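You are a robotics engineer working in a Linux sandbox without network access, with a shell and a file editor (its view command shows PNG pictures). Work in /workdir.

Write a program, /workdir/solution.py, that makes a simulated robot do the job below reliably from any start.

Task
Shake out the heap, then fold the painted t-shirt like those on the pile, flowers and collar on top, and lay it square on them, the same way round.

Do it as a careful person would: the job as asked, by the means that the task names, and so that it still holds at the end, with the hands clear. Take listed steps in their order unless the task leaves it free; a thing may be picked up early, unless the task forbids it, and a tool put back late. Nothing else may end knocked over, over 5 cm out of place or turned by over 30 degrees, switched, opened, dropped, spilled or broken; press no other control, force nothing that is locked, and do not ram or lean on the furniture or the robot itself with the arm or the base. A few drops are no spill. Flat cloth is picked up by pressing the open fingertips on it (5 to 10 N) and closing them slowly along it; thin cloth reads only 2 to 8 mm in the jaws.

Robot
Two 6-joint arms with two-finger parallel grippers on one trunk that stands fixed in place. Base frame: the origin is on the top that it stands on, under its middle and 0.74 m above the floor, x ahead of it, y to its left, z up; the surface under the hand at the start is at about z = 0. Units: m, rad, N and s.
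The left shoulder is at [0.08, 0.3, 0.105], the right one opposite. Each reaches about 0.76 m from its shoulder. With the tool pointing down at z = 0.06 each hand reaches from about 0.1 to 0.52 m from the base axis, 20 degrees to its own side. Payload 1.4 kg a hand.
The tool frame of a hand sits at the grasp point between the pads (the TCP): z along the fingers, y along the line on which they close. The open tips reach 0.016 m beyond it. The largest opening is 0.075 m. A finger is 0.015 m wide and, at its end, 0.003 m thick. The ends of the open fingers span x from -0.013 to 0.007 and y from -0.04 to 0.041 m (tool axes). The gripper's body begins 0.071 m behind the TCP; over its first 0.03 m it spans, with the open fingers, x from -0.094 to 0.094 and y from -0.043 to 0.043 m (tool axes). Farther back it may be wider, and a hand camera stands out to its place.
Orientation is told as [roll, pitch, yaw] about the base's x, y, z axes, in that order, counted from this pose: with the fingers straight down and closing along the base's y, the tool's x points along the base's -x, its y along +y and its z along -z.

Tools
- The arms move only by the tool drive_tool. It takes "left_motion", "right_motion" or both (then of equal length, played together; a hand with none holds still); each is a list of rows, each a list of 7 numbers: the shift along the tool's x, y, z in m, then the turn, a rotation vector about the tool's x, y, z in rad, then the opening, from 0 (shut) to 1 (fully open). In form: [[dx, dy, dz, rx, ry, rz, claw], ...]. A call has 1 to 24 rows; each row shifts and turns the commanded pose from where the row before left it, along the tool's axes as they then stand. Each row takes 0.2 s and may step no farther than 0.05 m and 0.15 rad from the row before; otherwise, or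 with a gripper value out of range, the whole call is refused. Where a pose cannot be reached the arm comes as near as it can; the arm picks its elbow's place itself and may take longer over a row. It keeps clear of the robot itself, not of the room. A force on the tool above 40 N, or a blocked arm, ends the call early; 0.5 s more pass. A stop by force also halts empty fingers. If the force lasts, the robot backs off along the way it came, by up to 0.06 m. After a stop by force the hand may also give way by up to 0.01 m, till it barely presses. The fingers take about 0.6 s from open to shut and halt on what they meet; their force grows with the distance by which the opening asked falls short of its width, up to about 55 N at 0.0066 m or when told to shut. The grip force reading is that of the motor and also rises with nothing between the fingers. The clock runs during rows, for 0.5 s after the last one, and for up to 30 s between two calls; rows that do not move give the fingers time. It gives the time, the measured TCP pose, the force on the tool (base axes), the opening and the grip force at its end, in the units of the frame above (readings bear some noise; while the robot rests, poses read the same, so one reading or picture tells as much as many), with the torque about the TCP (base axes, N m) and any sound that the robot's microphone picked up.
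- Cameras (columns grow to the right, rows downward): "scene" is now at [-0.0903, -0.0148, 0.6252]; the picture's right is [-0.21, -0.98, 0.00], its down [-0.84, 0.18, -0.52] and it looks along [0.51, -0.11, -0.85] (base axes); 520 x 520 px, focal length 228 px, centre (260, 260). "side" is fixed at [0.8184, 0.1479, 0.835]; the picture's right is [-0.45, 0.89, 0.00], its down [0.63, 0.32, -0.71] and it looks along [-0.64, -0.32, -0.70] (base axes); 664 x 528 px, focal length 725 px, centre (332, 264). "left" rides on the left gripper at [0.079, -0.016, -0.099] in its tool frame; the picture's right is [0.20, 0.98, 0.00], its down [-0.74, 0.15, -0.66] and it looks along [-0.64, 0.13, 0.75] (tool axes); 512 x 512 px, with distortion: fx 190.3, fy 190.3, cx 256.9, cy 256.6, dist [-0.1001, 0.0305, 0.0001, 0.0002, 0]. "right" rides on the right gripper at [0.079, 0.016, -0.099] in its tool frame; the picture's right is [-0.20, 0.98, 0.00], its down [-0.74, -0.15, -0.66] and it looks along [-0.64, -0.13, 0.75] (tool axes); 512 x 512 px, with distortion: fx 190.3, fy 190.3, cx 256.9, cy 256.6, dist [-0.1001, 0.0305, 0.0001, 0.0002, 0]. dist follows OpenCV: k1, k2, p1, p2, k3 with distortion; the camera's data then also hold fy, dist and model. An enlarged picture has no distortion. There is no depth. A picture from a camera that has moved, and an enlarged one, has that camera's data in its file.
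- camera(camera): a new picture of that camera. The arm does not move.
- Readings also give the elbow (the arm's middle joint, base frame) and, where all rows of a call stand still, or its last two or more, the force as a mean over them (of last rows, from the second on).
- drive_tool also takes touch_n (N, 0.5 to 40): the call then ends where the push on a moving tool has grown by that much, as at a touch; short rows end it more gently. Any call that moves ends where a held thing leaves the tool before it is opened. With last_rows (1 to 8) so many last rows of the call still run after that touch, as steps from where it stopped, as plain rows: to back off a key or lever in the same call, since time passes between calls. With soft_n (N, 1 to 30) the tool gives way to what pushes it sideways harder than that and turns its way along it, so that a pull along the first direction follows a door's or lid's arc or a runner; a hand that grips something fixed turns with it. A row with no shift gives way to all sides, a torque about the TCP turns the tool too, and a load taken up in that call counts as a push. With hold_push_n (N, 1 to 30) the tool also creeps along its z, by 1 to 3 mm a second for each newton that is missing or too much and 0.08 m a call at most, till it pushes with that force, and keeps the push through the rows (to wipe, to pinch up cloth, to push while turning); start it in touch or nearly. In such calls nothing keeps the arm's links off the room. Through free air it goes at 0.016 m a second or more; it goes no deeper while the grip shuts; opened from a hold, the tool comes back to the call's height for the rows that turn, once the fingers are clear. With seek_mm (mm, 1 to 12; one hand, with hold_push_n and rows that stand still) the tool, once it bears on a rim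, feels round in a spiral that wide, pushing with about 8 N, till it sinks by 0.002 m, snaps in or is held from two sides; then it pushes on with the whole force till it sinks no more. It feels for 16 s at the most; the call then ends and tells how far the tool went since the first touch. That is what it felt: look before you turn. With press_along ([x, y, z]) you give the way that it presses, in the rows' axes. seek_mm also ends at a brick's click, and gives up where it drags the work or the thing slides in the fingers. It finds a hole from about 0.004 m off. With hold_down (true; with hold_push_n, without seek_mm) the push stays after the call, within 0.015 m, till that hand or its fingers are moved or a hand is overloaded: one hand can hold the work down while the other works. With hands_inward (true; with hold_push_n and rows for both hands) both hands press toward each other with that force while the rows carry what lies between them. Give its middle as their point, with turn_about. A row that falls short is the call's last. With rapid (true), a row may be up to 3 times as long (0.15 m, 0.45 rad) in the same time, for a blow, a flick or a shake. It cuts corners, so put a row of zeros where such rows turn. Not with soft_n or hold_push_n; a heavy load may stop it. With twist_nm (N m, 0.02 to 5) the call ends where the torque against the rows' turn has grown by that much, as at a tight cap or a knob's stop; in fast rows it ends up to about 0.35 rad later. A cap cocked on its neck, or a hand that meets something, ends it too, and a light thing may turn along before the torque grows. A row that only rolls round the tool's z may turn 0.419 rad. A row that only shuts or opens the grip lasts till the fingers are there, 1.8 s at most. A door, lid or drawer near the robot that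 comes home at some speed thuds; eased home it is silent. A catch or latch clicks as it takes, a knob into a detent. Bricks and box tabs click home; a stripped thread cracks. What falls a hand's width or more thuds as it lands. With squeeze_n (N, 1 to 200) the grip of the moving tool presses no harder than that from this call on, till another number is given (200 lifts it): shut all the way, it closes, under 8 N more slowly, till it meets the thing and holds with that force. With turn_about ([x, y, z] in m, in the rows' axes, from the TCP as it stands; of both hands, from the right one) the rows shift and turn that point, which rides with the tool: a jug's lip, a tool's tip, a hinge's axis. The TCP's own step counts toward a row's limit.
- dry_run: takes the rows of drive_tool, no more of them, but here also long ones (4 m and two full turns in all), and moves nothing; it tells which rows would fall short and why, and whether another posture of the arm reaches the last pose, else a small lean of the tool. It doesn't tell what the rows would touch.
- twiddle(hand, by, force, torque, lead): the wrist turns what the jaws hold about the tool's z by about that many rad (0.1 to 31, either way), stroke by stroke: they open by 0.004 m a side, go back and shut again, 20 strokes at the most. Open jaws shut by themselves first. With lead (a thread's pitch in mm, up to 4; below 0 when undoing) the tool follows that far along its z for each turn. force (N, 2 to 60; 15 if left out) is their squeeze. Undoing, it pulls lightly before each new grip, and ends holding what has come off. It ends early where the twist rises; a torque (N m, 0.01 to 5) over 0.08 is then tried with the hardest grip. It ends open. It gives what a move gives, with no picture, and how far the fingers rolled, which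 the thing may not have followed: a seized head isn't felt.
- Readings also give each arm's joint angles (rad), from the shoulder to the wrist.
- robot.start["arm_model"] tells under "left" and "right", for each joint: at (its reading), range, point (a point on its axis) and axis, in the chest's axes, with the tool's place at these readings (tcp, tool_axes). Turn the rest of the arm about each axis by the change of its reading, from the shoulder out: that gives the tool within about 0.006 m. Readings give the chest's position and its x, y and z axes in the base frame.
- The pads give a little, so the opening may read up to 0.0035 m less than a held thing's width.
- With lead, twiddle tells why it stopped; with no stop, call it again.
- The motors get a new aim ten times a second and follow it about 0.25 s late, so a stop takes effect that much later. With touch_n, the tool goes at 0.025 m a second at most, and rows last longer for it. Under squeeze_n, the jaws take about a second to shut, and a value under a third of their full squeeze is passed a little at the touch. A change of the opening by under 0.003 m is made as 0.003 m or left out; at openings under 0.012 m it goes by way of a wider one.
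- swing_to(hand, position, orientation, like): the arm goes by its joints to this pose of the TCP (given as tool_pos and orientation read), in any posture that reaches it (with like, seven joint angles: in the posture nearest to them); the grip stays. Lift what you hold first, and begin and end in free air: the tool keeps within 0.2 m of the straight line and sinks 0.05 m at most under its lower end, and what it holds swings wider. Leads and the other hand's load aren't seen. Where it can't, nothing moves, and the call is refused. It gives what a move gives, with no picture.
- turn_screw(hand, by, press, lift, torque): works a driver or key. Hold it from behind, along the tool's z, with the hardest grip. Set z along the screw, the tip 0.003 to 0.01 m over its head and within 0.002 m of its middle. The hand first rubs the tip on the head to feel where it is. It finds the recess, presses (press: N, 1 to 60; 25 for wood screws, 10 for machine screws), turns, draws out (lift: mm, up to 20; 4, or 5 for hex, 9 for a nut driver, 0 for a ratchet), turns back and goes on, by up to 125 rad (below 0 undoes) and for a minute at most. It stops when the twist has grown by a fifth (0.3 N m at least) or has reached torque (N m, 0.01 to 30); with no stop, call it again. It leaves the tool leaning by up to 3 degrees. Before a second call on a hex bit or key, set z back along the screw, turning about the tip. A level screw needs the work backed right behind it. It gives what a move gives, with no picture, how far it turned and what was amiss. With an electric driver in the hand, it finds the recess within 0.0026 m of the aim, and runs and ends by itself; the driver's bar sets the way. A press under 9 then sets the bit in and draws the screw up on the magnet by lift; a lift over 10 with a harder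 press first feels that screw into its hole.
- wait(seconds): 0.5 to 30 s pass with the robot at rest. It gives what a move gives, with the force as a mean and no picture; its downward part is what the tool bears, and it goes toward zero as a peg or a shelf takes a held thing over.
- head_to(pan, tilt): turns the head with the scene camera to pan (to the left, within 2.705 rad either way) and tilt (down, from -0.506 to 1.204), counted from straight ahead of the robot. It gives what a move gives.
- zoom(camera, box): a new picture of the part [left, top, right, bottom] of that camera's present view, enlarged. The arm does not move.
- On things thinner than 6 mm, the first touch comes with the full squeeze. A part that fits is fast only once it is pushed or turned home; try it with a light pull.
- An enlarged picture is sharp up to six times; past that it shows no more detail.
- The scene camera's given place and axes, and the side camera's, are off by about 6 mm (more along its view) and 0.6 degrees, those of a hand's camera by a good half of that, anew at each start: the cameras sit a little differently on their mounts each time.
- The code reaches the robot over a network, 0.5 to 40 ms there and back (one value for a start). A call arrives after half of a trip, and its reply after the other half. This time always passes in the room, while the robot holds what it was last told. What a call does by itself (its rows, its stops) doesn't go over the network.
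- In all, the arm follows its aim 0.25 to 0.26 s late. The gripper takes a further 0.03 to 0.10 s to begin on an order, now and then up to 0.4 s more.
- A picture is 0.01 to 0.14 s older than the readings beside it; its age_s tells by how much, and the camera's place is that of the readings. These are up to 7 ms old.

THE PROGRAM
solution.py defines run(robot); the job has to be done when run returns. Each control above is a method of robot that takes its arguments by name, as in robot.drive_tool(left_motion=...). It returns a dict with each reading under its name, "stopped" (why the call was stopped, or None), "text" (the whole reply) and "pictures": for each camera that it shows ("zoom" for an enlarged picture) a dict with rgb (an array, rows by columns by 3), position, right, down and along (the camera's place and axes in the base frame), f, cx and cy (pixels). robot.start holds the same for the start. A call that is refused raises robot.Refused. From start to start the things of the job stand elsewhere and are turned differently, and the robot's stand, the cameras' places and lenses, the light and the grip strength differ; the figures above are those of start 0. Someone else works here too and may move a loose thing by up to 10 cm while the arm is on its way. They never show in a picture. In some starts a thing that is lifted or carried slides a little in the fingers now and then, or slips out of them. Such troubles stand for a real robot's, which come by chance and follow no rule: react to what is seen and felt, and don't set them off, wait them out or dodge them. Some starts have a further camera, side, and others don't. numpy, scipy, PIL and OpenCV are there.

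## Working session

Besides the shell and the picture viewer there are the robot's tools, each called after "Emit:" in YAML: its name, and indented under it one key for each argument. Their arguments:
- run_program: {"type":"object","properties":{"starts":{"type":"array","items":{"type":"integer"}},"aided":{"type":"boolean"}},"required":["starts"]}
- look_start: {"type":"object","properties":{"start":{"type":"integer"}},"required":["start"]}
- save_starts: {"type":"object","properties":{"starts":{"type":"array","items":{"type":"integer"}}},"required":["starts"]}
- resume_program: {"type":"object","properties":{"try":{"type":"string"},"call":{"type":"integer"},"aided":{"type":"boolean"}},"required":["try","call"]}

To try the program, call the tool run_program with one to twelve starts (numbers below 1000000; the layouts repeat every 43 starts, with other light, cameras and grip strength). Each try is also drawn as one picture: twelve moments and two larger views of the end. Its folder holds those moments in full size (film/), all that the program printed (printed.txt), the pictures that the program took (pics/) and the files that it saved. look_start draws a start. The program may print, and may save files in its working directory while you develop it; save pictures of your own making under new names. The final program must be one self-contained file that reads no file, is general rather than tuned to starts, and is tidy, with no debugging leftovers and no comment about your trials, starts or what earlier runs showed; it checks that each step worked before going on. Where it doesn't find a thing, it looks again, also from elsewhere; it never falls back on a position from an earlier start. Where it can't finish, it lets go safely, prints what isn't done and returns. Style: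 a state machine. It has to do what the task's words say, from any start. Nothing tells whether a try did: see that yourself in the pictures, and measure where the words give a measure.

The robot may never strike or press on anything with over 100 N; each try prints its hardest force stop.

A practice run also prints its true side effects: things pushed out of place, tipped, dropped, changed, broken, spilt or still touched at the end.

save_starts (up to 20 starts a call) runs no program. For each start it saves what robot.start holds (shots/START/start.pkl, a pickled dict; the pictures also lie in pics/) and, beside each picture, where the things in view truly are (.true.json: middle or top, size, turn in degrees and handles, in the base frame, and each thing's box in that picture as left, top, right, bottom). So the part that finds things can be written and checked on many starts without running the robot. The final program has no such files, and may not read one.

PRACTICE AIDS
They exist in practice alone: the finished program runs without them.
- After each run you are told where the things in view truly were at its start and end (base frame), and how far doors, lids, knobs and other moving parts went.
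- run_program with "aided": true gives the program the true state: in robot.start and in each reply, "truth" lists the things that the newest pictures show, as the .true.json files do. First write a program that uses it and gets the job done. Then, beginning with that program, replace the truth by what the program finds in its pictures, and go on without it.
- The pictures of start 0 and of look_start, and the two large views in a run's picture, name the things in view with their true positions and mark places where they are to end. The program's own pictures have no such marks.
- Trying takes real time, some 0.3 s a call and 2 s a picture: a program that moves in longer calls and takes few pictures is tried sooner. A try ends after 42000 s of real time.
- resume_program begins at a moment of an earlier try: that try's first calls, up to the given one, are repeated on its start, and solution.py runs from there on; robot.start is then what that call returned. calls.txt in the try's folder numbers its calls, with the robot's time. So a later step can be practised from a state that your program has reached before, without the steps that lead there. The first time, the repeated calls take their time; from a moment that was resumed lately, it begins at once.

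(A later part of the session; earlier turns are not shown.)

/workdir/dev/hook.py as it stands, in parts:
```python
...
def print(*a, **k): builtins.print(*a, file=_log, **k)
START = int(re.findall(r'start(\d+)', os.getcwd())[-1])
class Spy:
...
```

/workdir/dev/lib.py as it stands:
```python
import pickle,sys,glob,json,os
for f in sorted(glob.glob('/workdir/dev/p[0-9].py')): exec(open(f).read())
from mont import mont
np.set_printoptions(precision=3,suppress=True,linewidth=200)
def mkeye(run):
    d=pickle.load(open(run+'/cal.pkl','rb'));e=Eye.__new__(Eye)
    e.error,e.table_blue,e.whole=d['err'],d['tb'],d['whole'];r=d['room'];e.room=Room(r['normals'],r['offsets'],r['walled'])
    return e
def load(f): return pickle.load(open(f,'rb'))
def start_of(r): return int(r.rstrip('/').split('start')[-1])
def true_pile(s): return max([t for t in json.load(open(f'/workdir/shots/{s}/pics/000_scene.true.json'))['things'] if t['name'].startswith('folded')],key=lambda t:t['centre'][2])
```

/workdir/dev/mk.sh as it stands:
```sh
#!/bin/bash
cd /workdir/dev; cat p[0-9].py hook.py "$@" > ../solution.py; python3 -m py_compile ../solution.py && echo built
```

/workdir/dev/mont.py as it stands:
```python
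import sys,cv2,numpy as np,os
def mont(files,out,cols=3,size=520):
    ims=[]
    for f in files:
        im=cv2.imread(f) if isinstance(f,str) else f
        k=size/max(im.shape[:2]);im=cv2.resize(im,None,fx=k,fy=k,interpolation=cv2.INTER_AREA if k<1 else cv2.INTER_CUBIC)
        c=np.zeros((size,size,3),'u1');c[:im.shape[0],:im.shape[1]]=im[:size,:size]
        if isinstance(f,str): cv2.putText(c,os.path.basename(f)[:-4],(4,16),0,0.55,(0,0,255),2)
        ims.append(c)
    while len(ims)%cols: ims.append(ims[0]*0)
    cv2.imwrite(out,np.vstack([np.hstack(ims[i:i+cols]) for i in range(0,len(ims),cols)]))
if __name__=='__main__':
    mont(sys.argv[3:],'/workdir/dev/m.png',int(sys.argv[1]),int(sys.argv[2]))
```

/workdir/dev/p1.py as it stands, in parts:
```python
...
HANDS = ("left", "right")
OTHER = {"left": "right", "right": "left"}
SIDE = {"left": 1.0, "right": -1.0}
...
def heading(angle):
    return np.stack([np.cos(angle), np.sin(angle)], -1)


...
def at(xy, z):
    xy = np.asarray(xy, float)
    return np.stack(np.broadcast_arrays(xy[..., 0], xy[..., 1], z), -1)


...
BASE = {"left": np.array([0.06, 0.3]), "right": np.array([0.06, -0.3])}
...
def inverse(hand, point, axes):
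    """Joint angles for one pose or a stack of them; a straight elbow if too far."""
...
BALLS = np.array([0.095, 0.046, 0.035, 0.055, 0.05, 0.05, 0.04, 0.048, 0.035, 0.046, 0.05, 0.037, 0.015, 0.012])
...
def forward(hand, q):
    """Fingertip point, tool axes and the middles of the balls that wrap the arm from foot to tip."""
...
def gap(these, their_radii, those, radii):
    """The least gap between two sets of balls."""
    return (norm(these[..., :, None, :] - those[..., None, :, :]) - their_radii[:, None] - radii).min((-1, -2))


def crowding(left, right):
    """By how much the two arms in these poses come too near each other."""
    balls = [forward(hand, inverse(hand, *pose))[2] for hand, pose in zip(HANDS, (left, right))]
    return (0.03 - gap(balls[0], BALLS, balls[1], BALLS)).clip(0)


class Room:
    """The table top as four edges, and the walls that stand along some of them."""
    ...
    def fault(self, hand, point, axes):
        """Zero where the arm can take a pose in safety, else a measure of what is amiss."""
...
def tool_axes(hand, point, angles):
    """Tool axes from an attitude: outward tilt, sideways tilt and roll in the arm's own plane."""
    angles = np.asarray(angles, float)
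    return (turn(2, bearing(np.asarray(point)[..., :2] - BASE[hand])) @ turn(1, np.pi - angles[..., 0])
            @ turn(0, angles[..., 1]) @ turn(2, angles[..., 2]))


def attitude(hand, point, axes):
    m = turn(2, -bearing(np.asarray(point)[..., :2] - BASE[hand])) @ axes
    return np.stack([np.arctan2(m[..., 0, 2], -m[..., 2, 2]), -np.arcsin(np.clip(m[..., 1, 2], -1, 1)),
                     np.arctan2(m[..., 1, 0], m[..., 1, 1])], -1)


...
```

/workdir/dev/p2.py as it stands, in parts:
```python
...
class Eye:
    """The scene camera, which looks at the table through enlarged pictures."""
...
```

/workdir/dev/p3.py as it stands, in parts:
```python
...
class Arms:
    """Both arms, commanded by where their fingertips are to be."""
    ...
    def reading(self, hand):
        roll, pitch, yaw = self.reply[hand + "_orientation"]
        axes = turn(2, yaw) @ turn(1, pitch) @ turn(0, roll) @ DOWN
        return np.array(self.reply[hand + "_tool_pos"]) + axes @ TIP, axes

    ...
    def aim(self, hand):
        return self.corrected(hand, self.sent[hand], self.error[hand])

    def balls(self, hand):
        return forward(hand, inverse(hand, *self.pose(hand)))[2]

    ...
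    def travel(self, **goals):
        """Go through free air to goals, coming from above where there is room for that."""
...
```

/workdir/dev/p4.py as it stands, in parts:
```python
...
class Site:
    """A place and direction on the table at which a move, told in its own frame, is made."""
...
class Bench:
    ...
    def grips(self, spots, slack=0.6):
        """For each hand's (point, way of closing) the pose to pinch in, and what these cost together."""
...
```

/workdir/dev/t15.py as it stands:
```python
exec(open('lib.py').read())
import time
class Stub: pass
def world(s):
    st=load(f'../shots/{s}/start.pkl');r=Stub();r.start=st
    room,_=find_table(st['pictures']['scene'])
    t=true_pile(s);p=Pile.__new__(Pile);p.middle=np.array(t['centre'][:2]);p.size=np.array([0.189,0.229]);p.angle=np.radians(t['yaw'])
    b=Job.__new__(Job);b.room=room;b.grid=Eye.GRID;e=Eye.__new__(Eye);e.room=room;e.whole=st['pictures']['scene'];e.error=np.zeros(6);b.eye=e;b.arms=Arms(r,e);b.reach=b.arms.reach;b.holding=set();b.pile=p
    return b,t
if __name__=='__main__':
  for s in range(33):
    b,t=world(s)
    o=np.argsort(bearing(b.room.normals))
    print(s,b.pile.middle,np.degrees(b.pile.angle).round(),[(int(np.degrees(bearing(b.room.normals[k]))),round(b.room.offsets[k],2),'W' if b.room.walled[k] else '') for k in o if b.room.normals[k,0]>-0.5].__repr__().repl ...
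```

View /workdir/dev/m1.png

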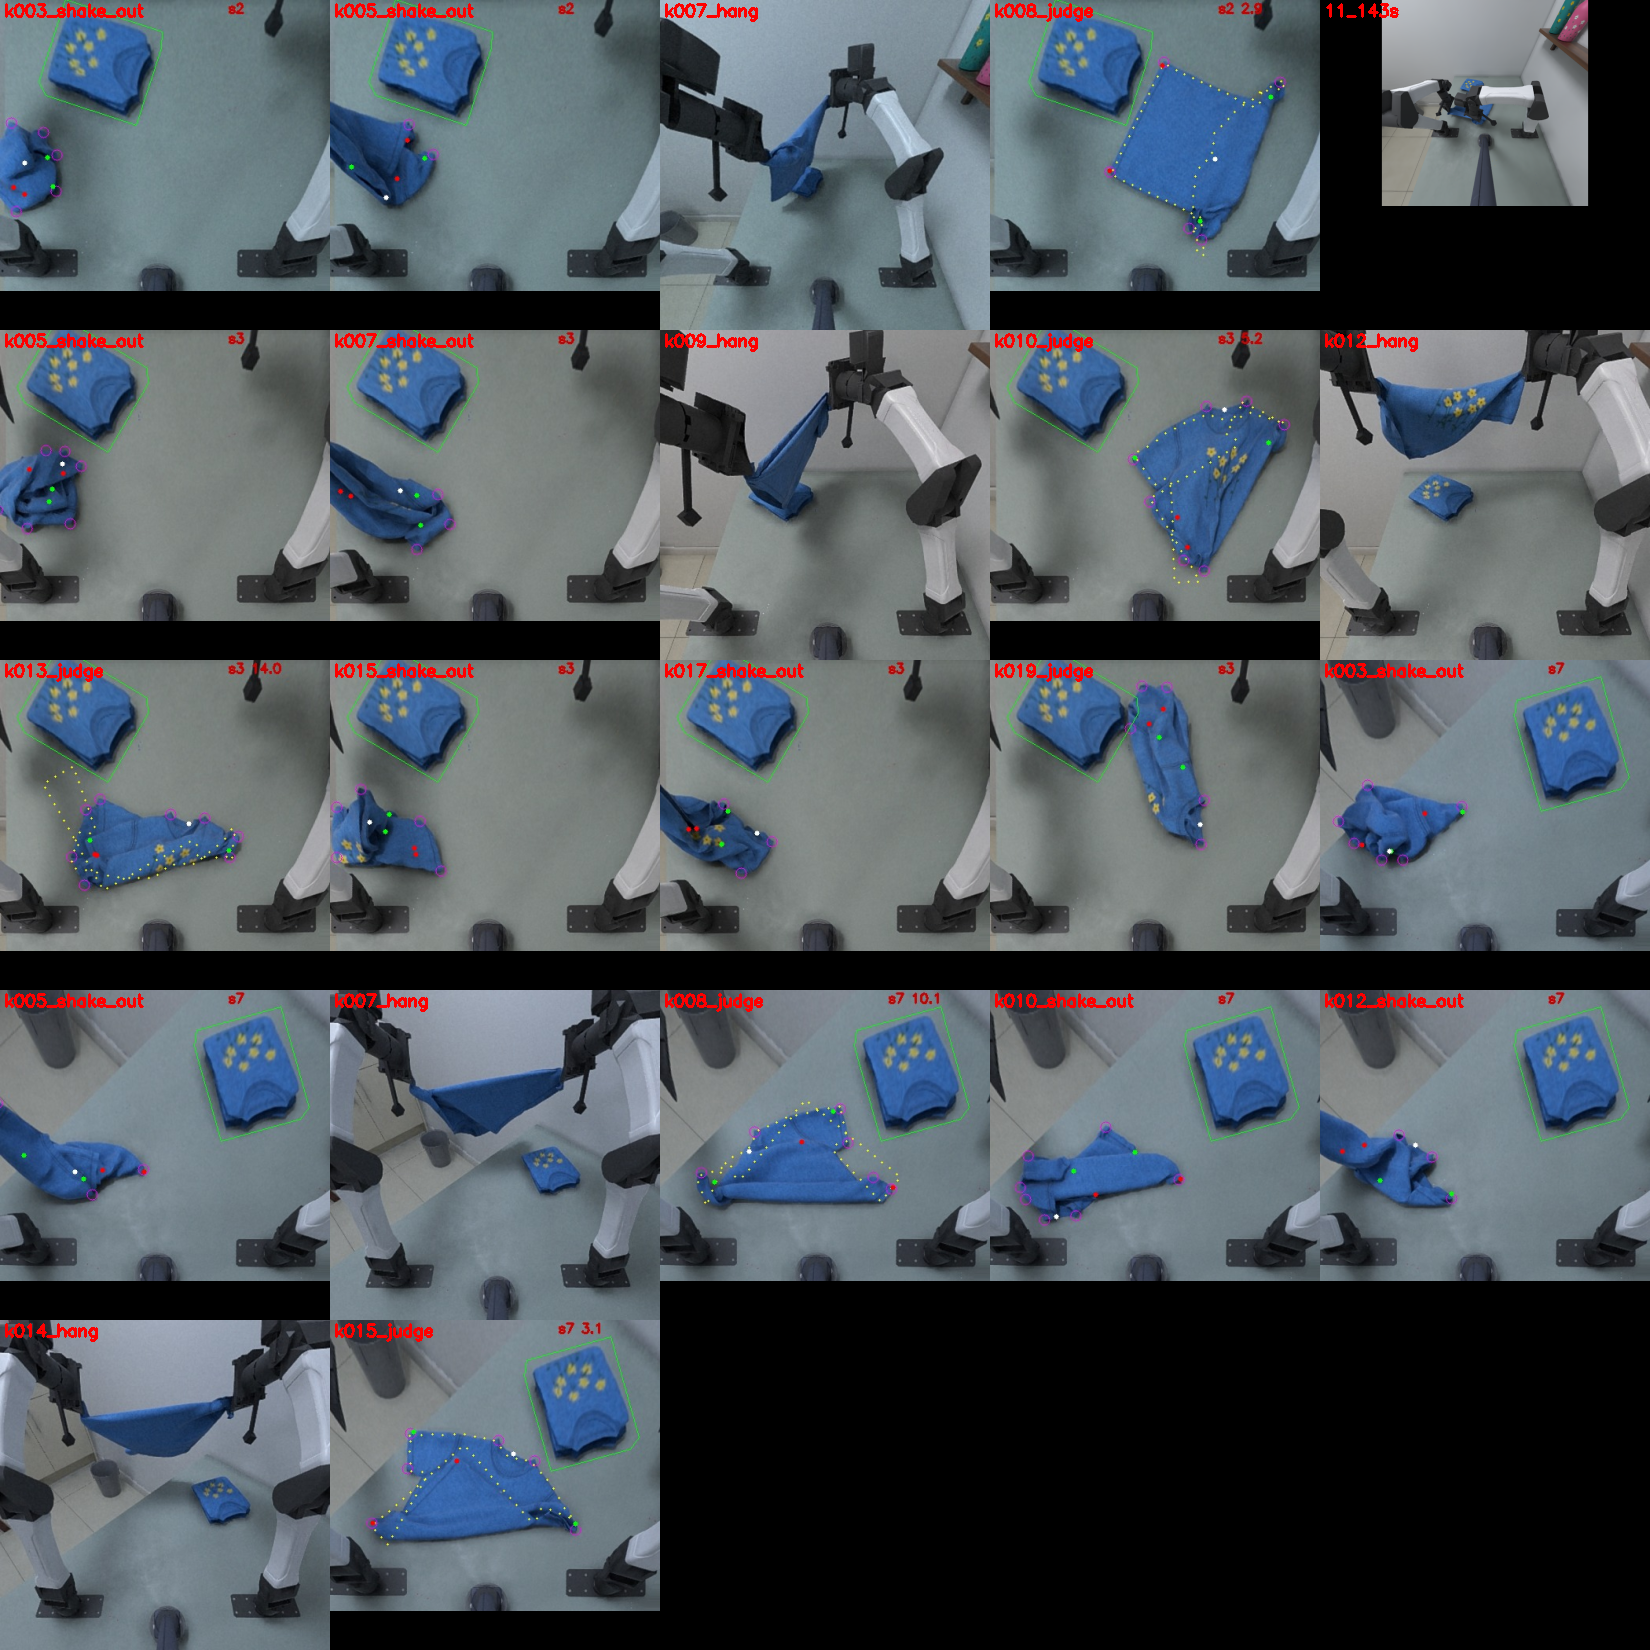

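View /workdir/dev/m2.png

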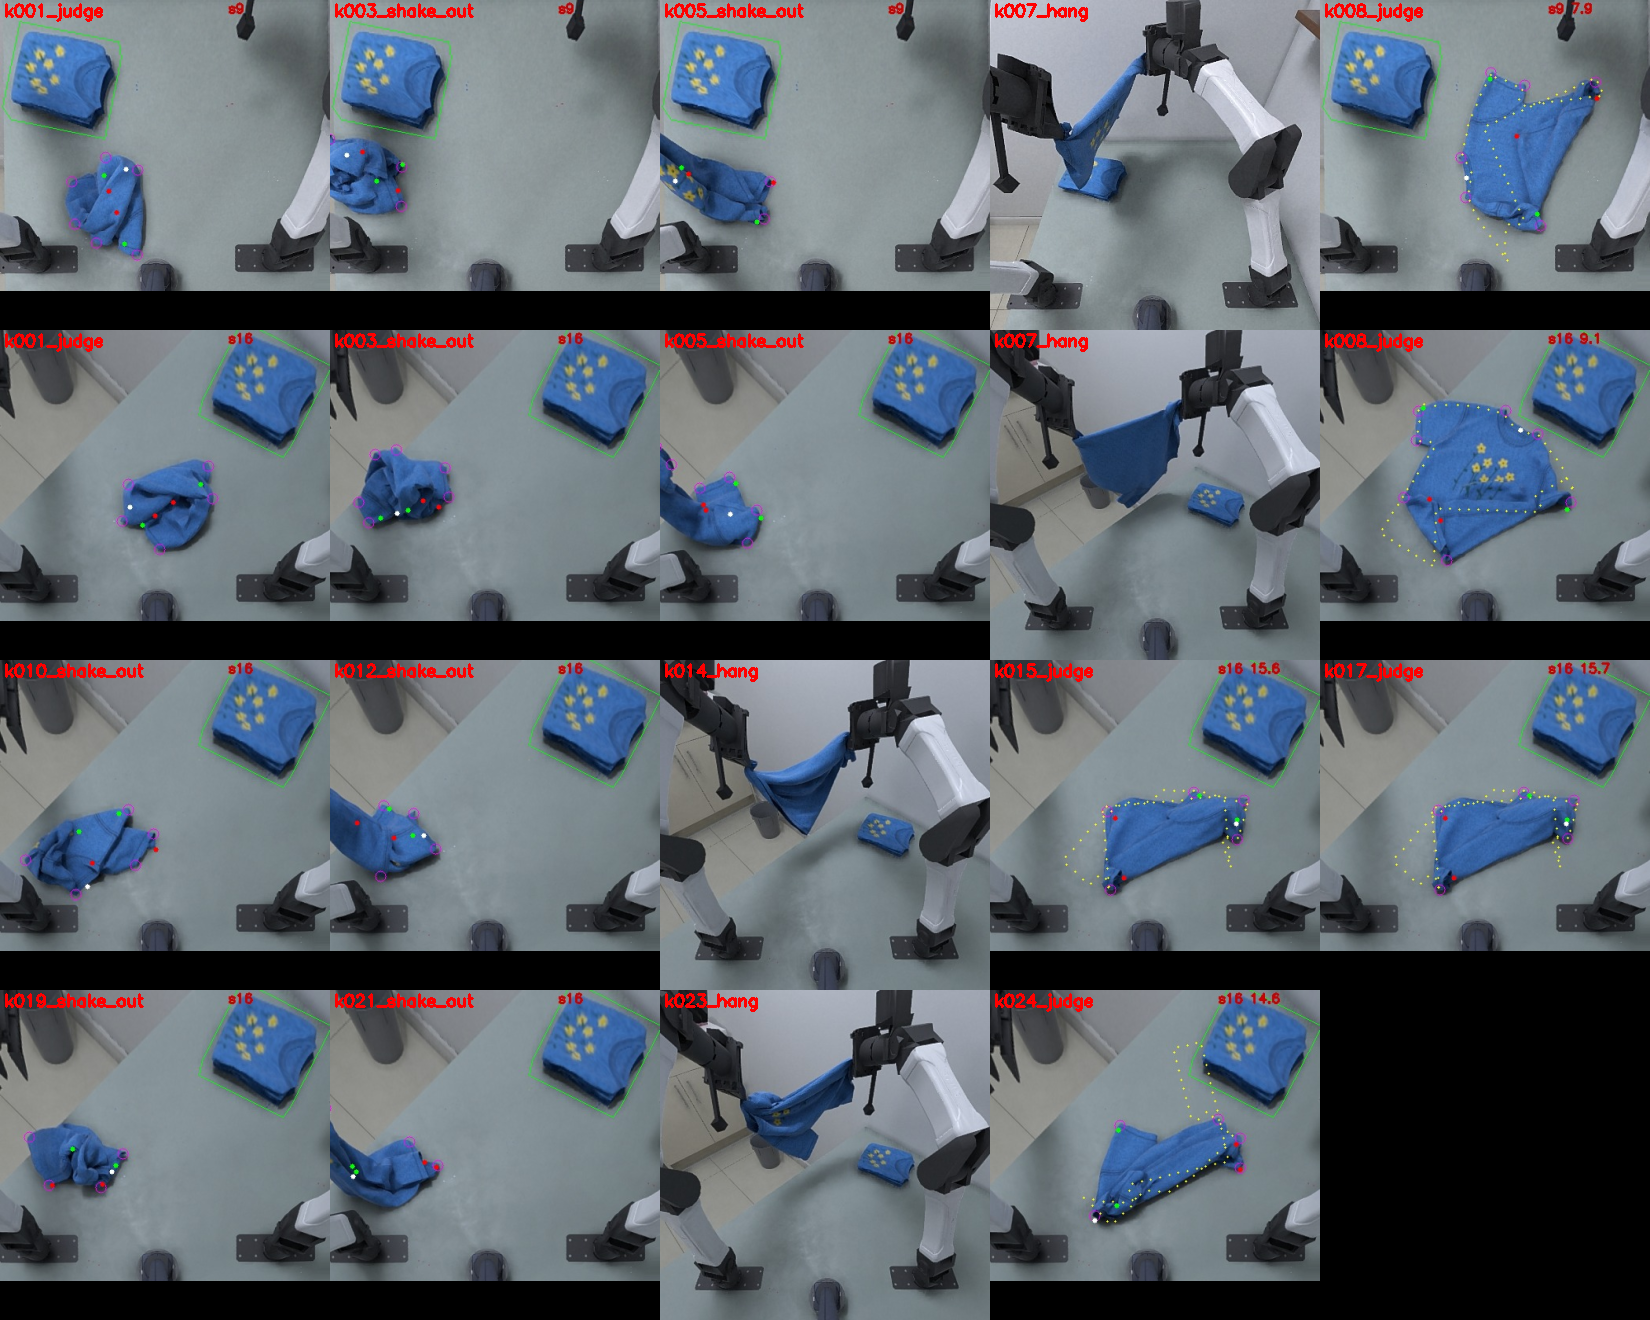

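```bash
cd /workdir/dev && cat > z.py <<'E'
import sys,pickle,cv2,numpy as np
from mont import mont
ims=[]
for f in sys.argv[3:]:
    d=pickle.load(open(f,'rb'));im=d['pic']['rgb'][...,::-1]
    b=(im[...,0].astype(int)-im[...,2]>40)
    ims.append(im.copy())
print(ims[0].shape)
mont(ims,'m.png',int(sys.argv[1]),int(sys.argv[2]))
E
python3 z.py 2 800 ../runs/015_start21/k021_judge.pkl ../runs/015_start21/k023_fold_half.pkl; grep TRUTH ../runs/015_start21/log.txt | tail -3; tail -32 ../runs/015_start21/log.txt | cut -c1-220
```

```text
(520, 520, 3)
TRUTH [[0.362, -0.207, 0.006], [0.435, -0.204, 0.012], [0.449, 0.151, 0.004], [0.218, 0.082, 0.011]] [0.188, 0.146, 0.002] 0.57 0.042
TRUTH [[0.507, -0.113, 0.002], [0.367, -0.196, 0.016], [0.216, 0.094, 0.007], [0.414, 0.216, 0.002]] [0.197, 0.176, 0.005] 0.72 0.029
TRUTH [[0.429, -0.147, 0.02], [0.372, -0.189, 0.016], [0.216, 0.094, 0.006], [0.224, 0.093, 0.027]] [0.196, 0.177, 0.005] 0.47 0.049
PINCH {'right': (array([ 0.432, -0.186]), array([ 0.  , -0.  ,  0.73])), 'left': (array([0.337, 0.16 ]), array([ 0.  , -0.  ,  0.94]))}
  [121 drive_tool wall 1 dt 2.6 t 185.4] L [0.3371, 0.1539, 0.0611] F[0.0, 0.4, 1.2] w 0.0403 R [0.4315, -0.1926, 0.0635] F[3.1, -0.3, 0.6] w 0.04
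  [122 drive_tool wall 6 dt 1.6 t 187.0] L [0.3342, 0.1531, 0.0168] F[1.8, -2.4, 13.9] w 0.0403 R [0.4349, -0.1925, 0.0166] F[4.5, 1.2, 10.7] w 0.04
  [123 drive_tool wall 18 dt 2.3 t 189.3] L [0.3327, 0.1546, 0.0164] F[-0.7, -0.4, 12.6] w 0.0033 R [0.4322, -0.1944, 0.0164] F[-3.0, -2.1, 7.1] w 0.0019
  [124 drive_tool wall 9 dt 1.2 t 190.5] L [0.3327, 0.1551, 0.0414] F[-1.0, -0.3, -1.9] w 0.0033 R [0.4311, -0.1933, 0.0445] F[0.1, -0.4, -0.7] w 0.0019
  [125 drive_tool wall 16 dt 2.2 t 192.7] L [0.4358, 0.2771, 0.4238] F[-1.9, -1.0, -5.9] w 0.0033 R [0.618, -0.0437, 0.4228] F[-5.3, -2.5, -3.9] w 0.0019
  [126 drive_tool wall 28 dt 2.6 t 195.3] L [0.4326, 0.2724, 0.423] F[-1.6, -2.1, -3.9] w 0.0033 R [0.6192, -0.0474, 0.4224] F[1.0, 1.5, 1.7] w 0.0019
KEEP k019_hang
  [129 drive_tool wall 19 dt 3.0 t 198.3] L [0.1151, 0.0856, 0.0478] F[1.3, 0.2, 0.9] w 0.003 R [0.2963, -0.2379, 0.054] F[-1.5, 1.0, 0.4] w 0.0019
  [130 drive_tool wall 9 dt 1.3 t 199.6] L [0.1663, 0.1135, 0.038] F[0.0, -1.0, 0.4] w 0.003 R [0.3596, -0.1999, 0.0367] F[-3.4, -2.0, -1.7] w 0.0019
  [131 drive_tool wall 10 dt 1.6 t 201.2] L [0.1646, 0.1169, 0.0937] F[-0.7, 0.9, -2.9] w 0.04 R [0.3615, -0.2019, 0.0934] F[-2.5, -1.1, -1.1] w 0.0396
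STATE judge call 131 t 201.2 wall 1501
  [132 drive_tool wall 1 dt 1.6 t 202.8] L [0.358, 0.3222, 0.1731] F[-2.0, -0.4, -0.8] w 0.04 R [0.5755, -0.199, 0.1721] F[2.5, 1.5, 1.5] w 0.0396
TRUTH [[0.507, -0.113, 0.002], [0.367, -0.196, 0.016], [0.216, 0.094, 0.007], [0.414, 0.216, 0.002]] [0.197, 0.176, 0.005] 0.72 0.029
LOOK judge 5.9 area 0.111 pile [0.623 0.218] 184
KEEP k020_judge
KEEP k021_judge
STATE fold_side call 133 t 202.8 wall 1503
PINCH {'left': (array([0.427, 0.206]), array([ 0.  , -0.  , -0.59])), 'right': (array([ 0.513, -0.093]), array([0.17, 0.12, 0.61]))}
  [134 drive_tool wall 1 dt 1.8 t 204.6] L [0.4286, 0.2014, 0.0647] F[1.1, -0.4, 1.3] w 0.04 R [0.5122, -0.0965, 0.0667] F[-2.0, -1.1, 0.3] w 0.0396
  [135 drive_tool wall 7 dt 1.5 t 206.1] L [0.4273, 0.2005, 0.0175] F[1.4, 0.9, 12.5] w 0.04 R [0.5114, -0.0968, 0.018] F[-1.5, -0.3, 9.9] w 0.0396
  [136 drive_tool wall 22 dt 2.4 t 208.5] L [0.4312, 0.1939, 0.0175] F[0.6, -0.2, 9.6] w 0.0033 R [0.5098, -0.1027, 0.0178] F[0.2, 0.5, 10.6] w 0.0022
  faults [0.007] {'left': array([ 0.43,  0.21, -0.02]), 'right': array([ 0.51, -0.09, -0.03])}
  [137 drive_tool wall 16 dt 1.1 t 209.6] L [0.4245, 0.1999, 0.0416] F[-1.1, -0.1, -1.4] w 0.0033 R [0.5116, -0.101, 0.0462] F[-1.5, -0.6, -1.8] w 0.0022
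  [138 drive_tool wall 21 dt 2.6 t 212.2] L [0.2253, 0.0836, 0.0401] F[1.8, 0.7, 2.1] w 0.0033 R [0.4357, -0.1414, 0.0366] F[3.1, 1.0, 1.1] w 0.0022
  [139 drive_tool wall 10 dt 1.5 t 213.7] L [0.2219, 0.0863, 0.0946] F[0.6, 0.5, -1.1] w 0.0403 R [0.4339, -0.1433, 0.0924] F[-2.6, -1.2, -2.3] w 0.0403
STATE fold_half call 139 t 213.7 wall 1580
  [140 drive_tool wall 5 dt 1.5 t 215.2] L [0.3569, 0.3193, 0.175] F[-0.1, -0.2, -1.2] w 0.0403 R [0.5784, -0.1982, 0.1692] F[-3.6, -0.8, -1.7] w 0.0403
TRUTH [[0.429, -0.147, 0.02], [0.372, -0.189, 0.016], [0.216, 0.094, 0.006], [0.224, 0.093, 0.027]] [0.196, 0.177, 0.005] 0.47 0.049
LOOK fold_half  area 0.071 pile [0.623 0.218] 184
KEEP k022_fold_half
KEEP k023_fold_half
```

View /workdir/runs/015_start21/film.png

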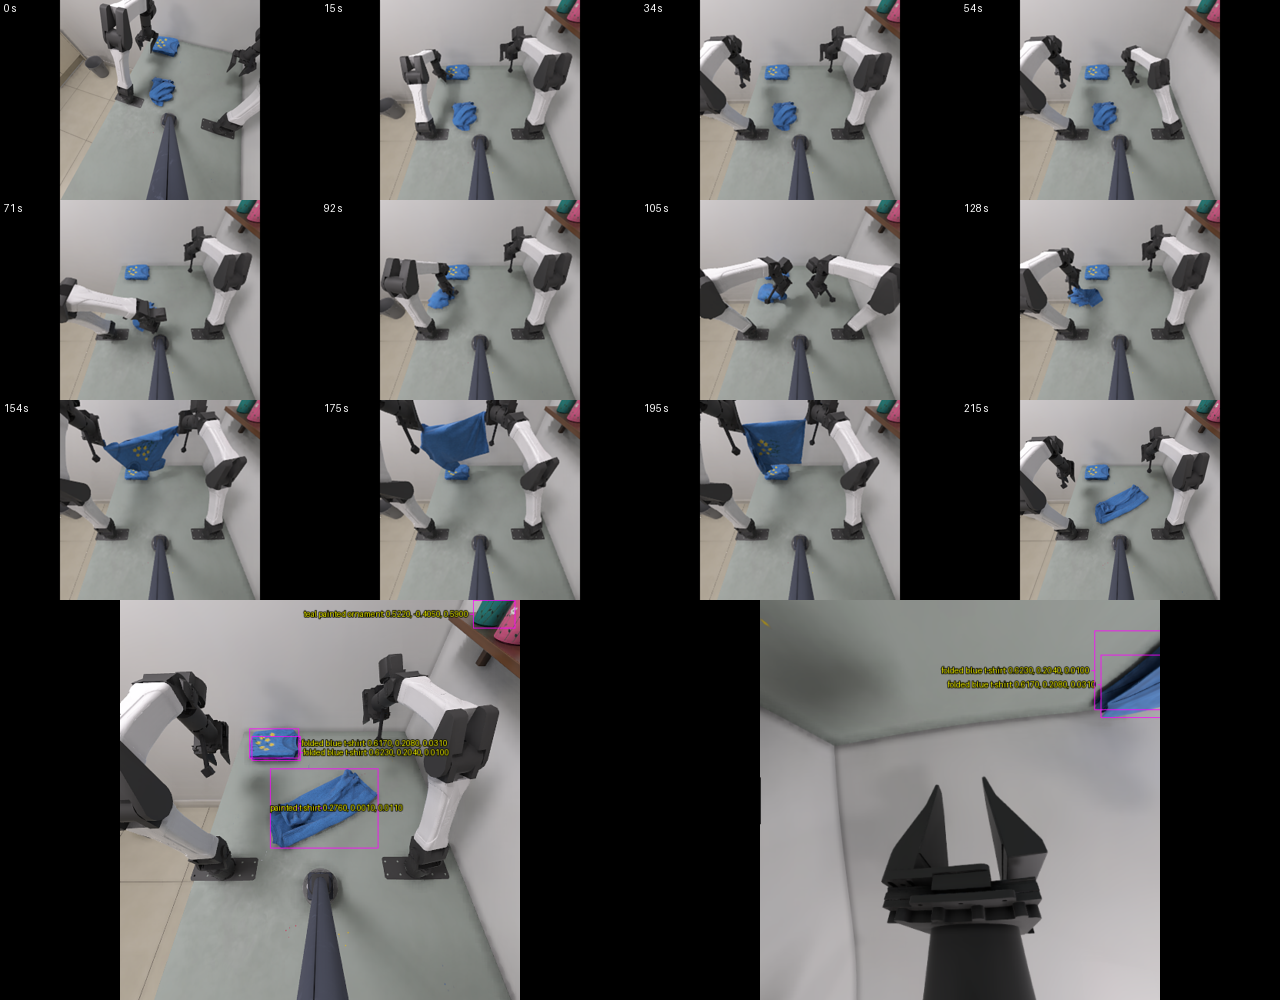

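```bash
cd /workdir/dev && cat > z.py <<'E'
import sys,pickle,cv2,numpy as np
from mont import mont
ims=[]
for f in sys.argv[3:]:
    d=pickle.load(open(f,'rb'));im=d['pic']['rgb'][...,::-1]
    b=cv2.morphologyEx((im[...,0].astype(int)-im[...,2]>45).astype('u1'),cv2.MORPH_OPEN,np.ones((3,3)))
    n,l,st,c=cv2.connectedComponentsWithStats(b);x,y,w,h,_=st[1+st[1:,4].argmax()];r=max(w,h)//2+12;cx,cy=x+w//2,y+h//2
    im=im[max(cy-r,0):cy+r,max(cx-r,0):cx+r]
    ims.append(np.clip(im*1.35,0,255).astype('u1'))
mont(ims,'m.png',int(sys.argv[1]),int(sys.argv[2]))
E
python3 z.py 2 700 ../runs/015_start21/k021_judge.pkl ../runs/015_start21/k023_fold_half.pkl
```

```text
(no output)
```

View /workdir/dev/m.png

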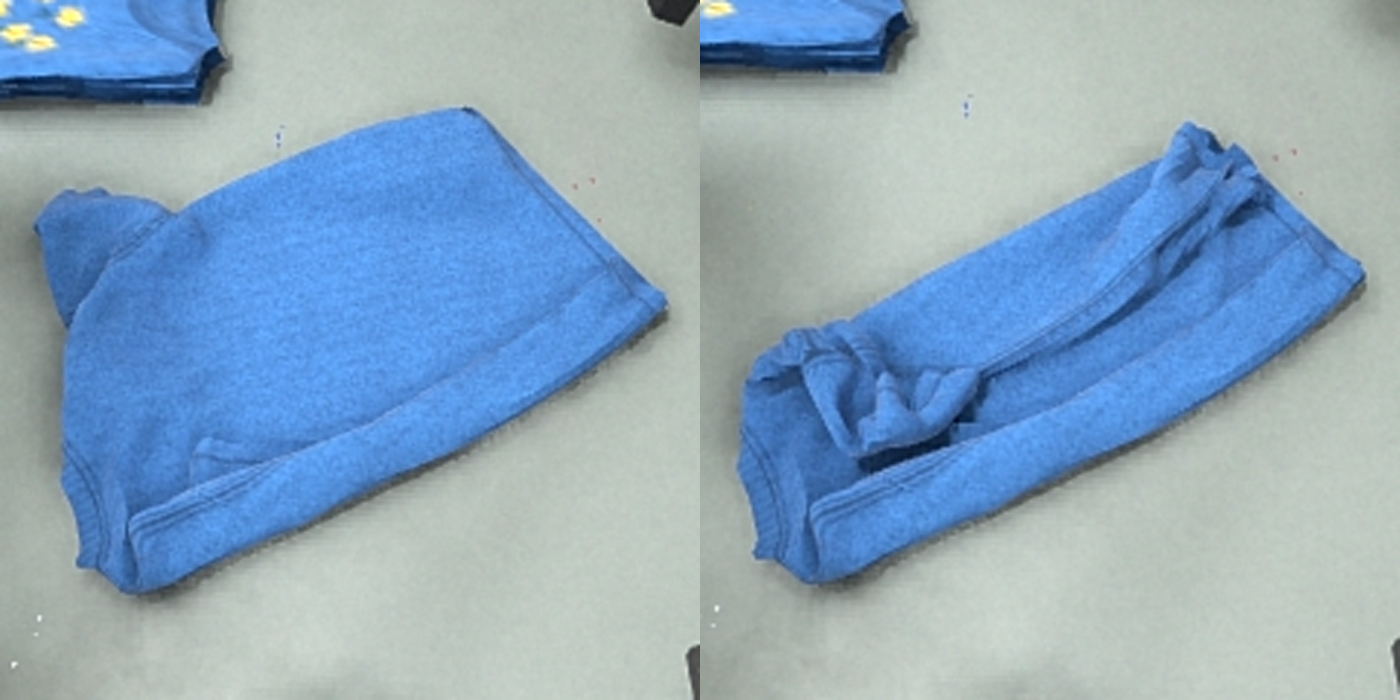

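```bash
cd /workdir/runs && grep -B7 -A3 'fell short' 015_start2/log.txt | cut -c1-420; echo; grep -B5 'fell short' 015_start9/log.txt | cut -c1-420; grep -h '!!' 015_*/log.txt | sed 's/.*!!//' | cut -c1-200 | sed 's/[0-9.]\+/N/g' | sort | uniq -c | sort -rn | head -20
```

```text
PINCH {'left': (array([0.289, 0.077]), array([ 0.  , -0.  ,  0.37])), 'right': (array([ 0.13 , -0.142]), array([-0.17, -0.13,  0.65]))}
  [89 drive_tool wall 2 dt 2.9 t 130.4] L [0.2969, 0.0649, 0.0612] F[0.2, -0.7, 1.5] w 0.0394 R [0.1413, -0.1302, 0.0602] F[2.7, 3.2, 0.7] w 0.0402
  [90 drive_tool wall 14 dt 1.5 t 131.9] L [0.297, 0.0658, 0.0189] F[-0.6, -0.5, 12.4] w 0.0398 R [0.1384, -0.1277, 0.0187] F[2.5, 1.2, 15.5] w 0.0402
  [91 drive_tool wall 133 dt 8.6 t 140.5] L [0.2932, 0.0643, 0.0183] F[-1.3, -1.7, 12.0] w 0.0043 R [0.1339, -0.134, 0.0182] F[2.9, 2.1, 14.5] w 0.0043
  [92 drive_tool wall 17 dt 1.1 t 141.6] L [0.295, 0.0665, 0.0385] F[-0.4, -0.5, -1.5] w 0.0039 R [0.1365, -0.1297, 0.043] F[-0.2, 0.9, -2.0] w 0.0043
  [93 drive_tool wall 25 dt 1.7 t 143.3] L [0.211, 0.2939, 0.0614] F[0.2, -1.1, -0.3] w 0.0039 R [0.1023, 0.0523, 0.1254] F[1.3, 2.5, 1.5] w 0.0039 !! ["left hand out of reach, approached as far as the arm can: row 5 (row 5: the arm would meet the robot's body; short by 0.025 m and 0.192 rad)"]
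  faults [0.065, 0.024, 0.044, 0.005, 0.032, 0.002] {'left': array([0.53, 0.28, 0.47]), 'right': array([ 0.41, -0.02,  0.47])}
SETBACK a hand fell short
STATE recover call 93 t 143.3 wall 949
  faults [0.045, 0.035, 0.034] {'left': array([0.2 , 0.3 , 0.09]), 'right': array([0.1 , 0.04, 0.15])}
SETBACK the arms have no clear way

  faults [0.011] {'left': array([ 0.5 , -0.04, -0.04])}
  [88 drive_tool wall 12 dt 0.9 t 125.1] L [0.5081, -0.0605, 0.0236] F[2.7, -1.8, 6.2] w 0.0044 !! ['left hand out of reach, approached as far as the arm can: row 2 (row 2: the arm would meet the other arm; short by 0.013 m and 0.017 rad)']
  faults [0.006] {'left': array([ 0.5 , -0.04,  0.03])}
SITE ['left'] [ 0.27  -0.015] -90.0 0.02 cpu 0.07
  [89 drive_tool wall 11 dt 0.8 t 125.9] L [0.5081, -0.0604, 0.0235] F[3.3, -1.0, 5.2] w 0.0044 !! ['left hand out of reach, approached as far as the arm can: row 1 (row 1: the arm would meet the other arm; short by 0.062 m and 0.017 rad)']
SETBACK a hand fell short
--
PINCH {'left': (array([ 0.511, -0.055]), array([ 0.52, -0.07, -0.11]))}
  [93 drive_tool wall 2 dt 2.6 t 132.8] L [0.4946, -0.0548, 0.0496] F[6.7, -5.3, 0.7] w 0.0395 !! ['left hand out of reach, approached as far as the arm can: row 8 (row 8: the arm would meet the other arm; short by 0.005 m and 0.0 rad)']
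  faults [0.013, 0.016, 0.013, 0.013] {'left': array([ 0.51, -0.06,  0.04])}
  [94 drive_tool wall 1 dt 0.7 t 133.5] L [0.4942, -0.0531, 0.0473] F[0.3, -2.2, 1.3] w 0.0395 !! ['left hand out of reach, approached as far as the arm can: row 1 (row 1: the arm would meet the other arm; short by 0.018 m and 0.035 rad)']
  faults [0.016] {'left': array([ 0.53, -0.06, -0.04])}
SETBACK a hand fell short
--
  [100 drive_tool wall 31 dt 2.3 t 143.8] L [0.1774, -0.1626, 0.0315] F[-0.1, 2.7, 12.7] w 0.0065
  faults [0.007] {'left': array([ 0.16, -0.14, -0.03])}
  [101 drive_tool wall 18 dt 1.2 t 145.0] L [0.1691, -0.1384, 0.0407] F[0.7, -1.1, -1.8] w 0.0063
SITE ['left'] [ 0.27  -0.015] -90.0 0.02 cpu 0.05
  [102 drive_tool wall 14 dt 1.0 t 146.0] L [0.1774, -0.1223, 0.1292] F[-0.7, 1.5, -1.7] w 0.0063 !! ['left hand out of reach, approached as far as the arm can: row 2 (row 2: the arm would meet the other arm; short by 0.033 m and 0.0 rad)']
SETBACK a hand fell short
      5  ['left hand out of reach, approached as far as the arm can: row N (row N: the arm would meet the other arm; short by N m and N rad)']
      1  ['stopped in row N (left hand): the held thing left the tool; the commanded pose is now the measured one']
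      1  ["left hand out of reach, approached as far as the arm can: row N (row N: the arm would meet the robot's body; short by N m and N rad)"]
```

```bash
cd /workdir/runs && ls 015_start11/pics | tail -5; cd ../dev; python3 mont.py 3 520 $(ls ../runs/015_start11/pics/*zoom*.png | tail -1) ../runs/015_start11/film/11_* ../shots/13/pics/000_scene.png
```

```text
424_zoom.png
426_zoom.json
426_zoom.png
429_zoom.json
429_zoom.png
```

View /workdir/dev/m.png

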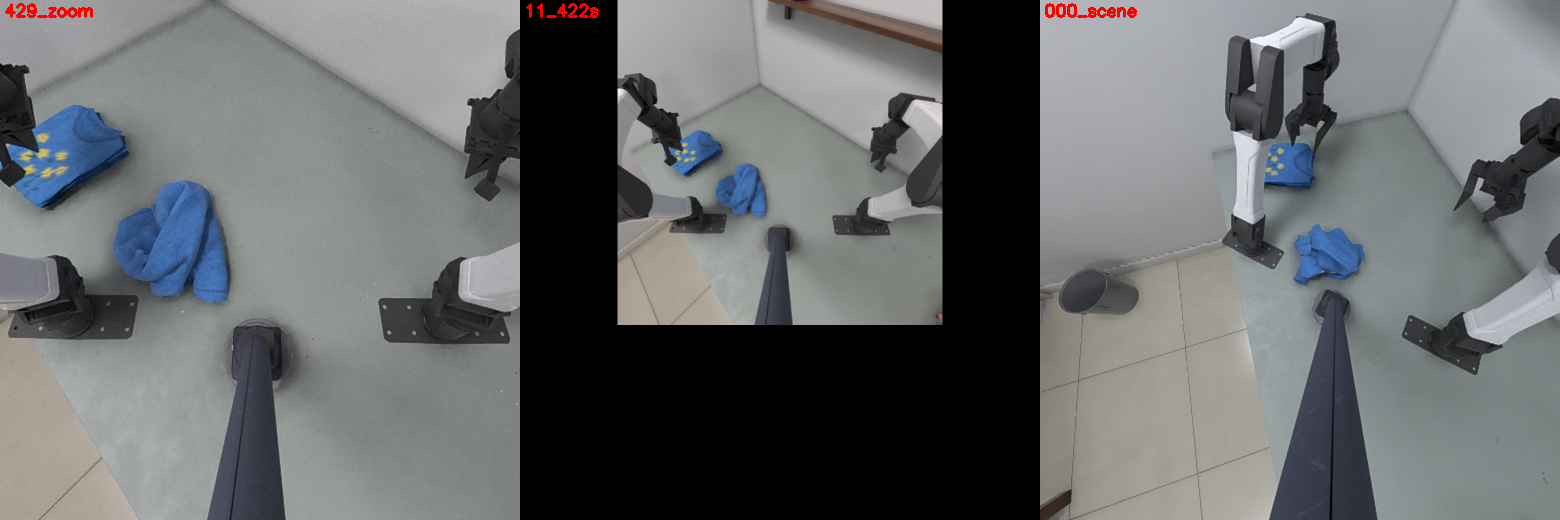

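```bash
cd /workdir/dev && cat > t18.py <<'E'
exec(open('t15.py').read().split("if __name__")[0])
import sys
s=int(sys.argv[1]);b,t=world(s);print(b.pile.middle)
for h in HANDS: b.arms.sent[h]=b.arms.rests[h]
for mode in ('along',):
  for ang in (0,15,30,45,60):
    print(mode,'angle',ang,' rows x=.24..0.39, cols y=+.06..-.15; (left end, right end)')
    for x in np.arange(0.24,0.40,0.03):
        row=[]
        for y in np.arange(0.06,-0.16,-0.05):
            site=Site(np.array([x,y]),np.radians(ang));cs=[]
            for e in (0.19,-0.2):
                cl=heading(np.radians(ang)+(np.pi/2 if mode=='along' else 0))
                cs.append(min(b.grips({h:(site([k*sg*0.062,e,0.0]),cl) for h,sg in (('left',1),('right',-1))},0.4)[1] for k in (1,-1)))
            row.append('%5.1f/%-5.1f'%tuple(min(c,99) for c in cs))
        print('  %.2f'%x,*row)
E
python3 t18.py 21
```

```text
[0.613 0.212]
along angle 0  rows x=.24..0.39, cols y=+.06..-.15; (left end, right end)
  0.24   5.3/0.9     1.2/1.0     1.0/3.2     0.5/7.8     0.5/14.0 
  0.27   2.6/0.9     1.1/1.1     0.9/2.3     0.5/2.9     0.5/6.1  
  0.30   1.9/0.9     0.9/0.9     0.9/2.1     0.6/2.8     0.6/4.6  
  0.33   1.6/0.9     1.0/0.9     0.8/1.8     0.8/2.6     0.7/8.0  
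  0.36   1.6/0.8     1.1/1.0     0.8/1.5     0.8/2.4     0.8/7.5  
  0.39   1.6/0.9     1.1/1.1     0.9/1.5     0.9/2.3     1.0/7.4  
along angle 15  rows x=.24..0.39, cols y=+.06..-.15; (left end, right end)
  0.24  11.2/1.1     1.3/1.5     0.6/2.1     0.6/2.7     0.7/5.1  
  0.27   4.9/1.2     0.9/1.5     0.6/2.1     0.5/2.6     0.4/7.9  
  0.30   2.0/1.3     0.9/1.4     0.6/1.7     0.6/2.7     0.6/8.1  
  0.33   1.0/1.4     0.8/1.6     0.6/2.0     0.6/2.4     0.6/30.0 
  0.36   1.1/1.6     0.8/1.7     0.8/2.0     0.6/2.6     0.7/99.0 
  0.39   1.1/1.8     0.8/1.8     0.8/2.1     0.7/7.5     0.8/99.0 
along angle 30  rows x=.24..0.39, cols y=+.06..-.15; (left end, right end)
  0.24   9.6/1.1     0.6/1.9     0.8/2.1     5.7/2.6    18.0/7.8  
  0.27   6.3/1.5     0.7/1.8     0.7/2.3     0.9/2.8     0.8/7.9  
  0.30   2.0/1.5     0.8/2.0     0.7/2.3     0.7/2.8     0.9/74.0 
  0.33   0.8/1.8     0.7/2.2     0.7/2.3     0.8/7.6     0.7/99.0 
  0.36   0.8/2.2     0.7/2.3     0.8/2.5     0.9/8.0     0.8/99.0 
  0.39   0.8/2.3     0.7/2.8     0.8/3.3     0.8/74.6    1.0/99.0 
along angle 45  rows x=.24..0.39, cols y=+.06..-.15; (left end, right end)
  0.24   9.6/0.9     1.7/1.4    43.1/1.6    75.6/2.1    41.2/2.4  
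  0.27   1.3/1.2     0.9/1.4     1.9/1.8    13.4/2.2     2.7/2.9  
  0.30   0.9/1.3     0.8/1.5     1.1/1.7     1.2/2.4     1.0/7.7  
  0.33   0.8/1.5     0.9/1.8     1.0/2.2     2.2/3.1     1.2/99.0 
  0.36   0.8/2.0     0.9/2.2     0.9/2.5     1.3/7.9     3.7/99.0 
  0.39   0.8/2.2     0.9/2.5     0.9/7.5     2.4/99.0    5.1/99.0 
along angle 60  rows x=.24..0.39, cols y=+.06..-.15; (left end, right end)
  0.24  12.3/1.1    64.0/1.0    99.0/1.2    65.1/1.4     2.6/1.9  
  0.27   8.4/0.9    18.1/1.1    47.7/1.3    18.3/1.4     2.2/1.9  
  0.30   1.2/1.2     1.8/1.3     2.2/1.4     2.2/1.8     2.2/2.0  
  0.33   2.3/1.3     1.8/1.5     5.1/1.8     5.3/2.0     3.7/7.1  
  0.36   1.0/1.5     2.0/1.8     5.3/2.0     4.6/2.5     6.7/36.2 
  0.39   0.9/1.8     2.0/2.0     5.3/2.5     7.3/7.5     8.0/99.0 
```

```bash
cd /workdir && grep -l dry_run dev/*.py; grep -h -i "short" runs/00[1-9]*/printed.txt runs/00[1-9]*/log.txt 2>/dev/null | cut -c1-330 | sed 's/[0-9.]\+/N/g' | sort | uniq -c | sort -rn | head -8; ls dev
```

```text
dev/e2.py
      3   [N drive_tool wall N dt N t N] R [N, N, N] F[N, N, N] w N !! ["right hand out of reach, approached as far as the arm can: row N (row N: the arm would meet the robot's body; short by N m and N rad)"]
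      3   [N drive_tool wall N dt N t N] L [N, -N, N] F[-N, N, -N] w N !! ['left hand out of reach, approached as far as the arm can: row N (row N: the arm would meet the other arm; short by N m and N rad)']
      2 {'stopped': None, 'text': 'right hand would fall short: row N (row N: the arm would meet the other arm; short by N m and N rad; another posture of the arm reaches the last pose)', 'right hand would fall short': 'row N (row N: the arm would meet the other arm; short by N m and N rad; another posture of the arm reach
      2 {'stopped': None, 'text': "left hand would fall short: row N (row N: the arm would meet the robot's body; short by N m and N rad; no clear posture reaches the last pose from here)", 'left hand would fall short': "row N (row N: the arm would meet the robot's body; short by N m and N rad; no clear posture reaches t
      2   [N drive_tool wall N dt N t N] L [N, -N, N] F[-N, N, N] w N !! ["left hand out of reach, approached as far as the arm can: row N (row N: the arm can't take that pose from this posture; short by N m and N rad)"]
      2   [N drive_tool wall N dt N t N] L [N, -N, N] F[-N, N, -N] w N !! ['left hand out of reach, approached as far as the arm can: row N (row N: joint N at its end (N is at the shoulder); short by N m and N rad)']
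      2   [N drive_tool wall N dt N t N] L [N, -N, N] F[-N, N, -N] w N !! ["left hand out of reach, approached as far as the arm can: row N (row N: the arm can't take that pose from this posture; short by N m and N rad)"]
      1 {'stopped': None, 'text': 'left hand would fall short: row N (row N: the arm would meet the other arm; short by N m and N rad; no clear posture reaches the last pose from here; it does with the tool turned by [-N, -N, N] rad about the base axes)\nright hand would fall short: row N (row N: the arm would meet the
bot.py
e1.py
e2.py
e3.py
e4.py
e5.py
fake.py
fk.sh
hook.py
kin.py
lib.py
lib0.py
m.png
m1.png
m2.png
mk.sh
mont.py
old_p3.txt
old_p4.txt
ortho.py
osheet0.png
osheet1.png
osheet2.png
p1.py
p2.py
p3.py
p4.py
p5.py
sheet.py
sheet0.png
sheet1.png
sheet2.png
t1.py
t10.py
t11.py
t12.py
t13.py
t14.py
t15.py
t16.py
t17.py
t18.py
t2.py
t3.py
t4.py
t5.py
t6.py
t7.py
t8.py
t9.py
z.py
```

```bash
cd /workdir/dev && cat > e6.py <<'E'
def run(robot):
    robot=Spy(robot);eye=Eye(robot);arms=Arms(robot,eye);rng=np.random.default_rng(START);data=[]
    free=Room(eye.room.normals,eye.room.offsets,np.zeros(4,bool))
    def rand(hand,lo,hi):
        for _ in range(1000):
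            p=rng.uniform(lo,hi)*[1,SIDE[hand],1]
            a=np.array([rng.uniform(-0.2,0.9),rng.uniform(-0.5,0.5),rng.uniform(-1.5,1.5)])
            R=tool_axes(hand,p,a)
            if eye.room.fault(hand,p,R)==0: return p,R
    for rnd in range(14):
        try:
            for _ in range(300):
                g={h:rand(h,[0.15,-0.05,0.13],[0.5,0.3,0.2]) for h in HANDS}
                if crowding(g['left'],g['right'])==0 and gap(*[x for h in HANDS for x in (forward(h,inverse(h,*g[h]))[2],BALLS)])>0.06: break
            arms.travel(**{h:(*g[h],0.0 if rnd%2 else 0.04) for h in HANDS})
        except Setback as e:
            print('SB',e);continue
        real=arms.room;arms.room=free
        for i in range(60):
            hand=HANDS[i%2];o=OTHER[hand]
            kind=i//2%3
            if kind<2: p=arms.balls(o)[rng.choice([1,2,3,5,7,8,10,11,12,13])]*[1,1,0]+rng.normal(0,0.04,3)*[1,1,0]+[0,0,rng.uniform(0.0,0.15)]
            else: p=at(BASE[hand]*rng.choice([0,1,1]),rng.uniform(0,0.15))+[rng.uniform(0,0.1),rng.normal(0,0.06),0]
            a=np.array([rng.uniform(-0.4,0.9),rng.uniform(-0.5,0.5),rng.uniform(-1.7,1.7)])
            p0,R0=arms.aim(hand);a0=attitude(hand,p0,R0)
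            t=np.linspace(0,1,25)[1:,None];P=p0+t*(p-p0);A=a0+np.minimum(2*t,1)*(a-a0);R=tool_axes(hand,P,A)
            rows=arms.rows({hand:[(x,y,arms.jaw[hand]) for x,y in zip(P,R)]},9,9)[hand]
            try: out=robot._r.dry_run(**{hand+'_motion':rows})
            except robot.Refused as e: print('REF',e);continue
            data.append(dict(hand=hand,P=P,R=R,other=arms.aim(o),other_read=arms.reading(o),text=out['text'],jaw=arms.jaw[hand]))
        arms.room=real
        pickle.dump(data,open('probe.pkl','wb'))
E
./mk.sh e6.py
```

```text
built
```

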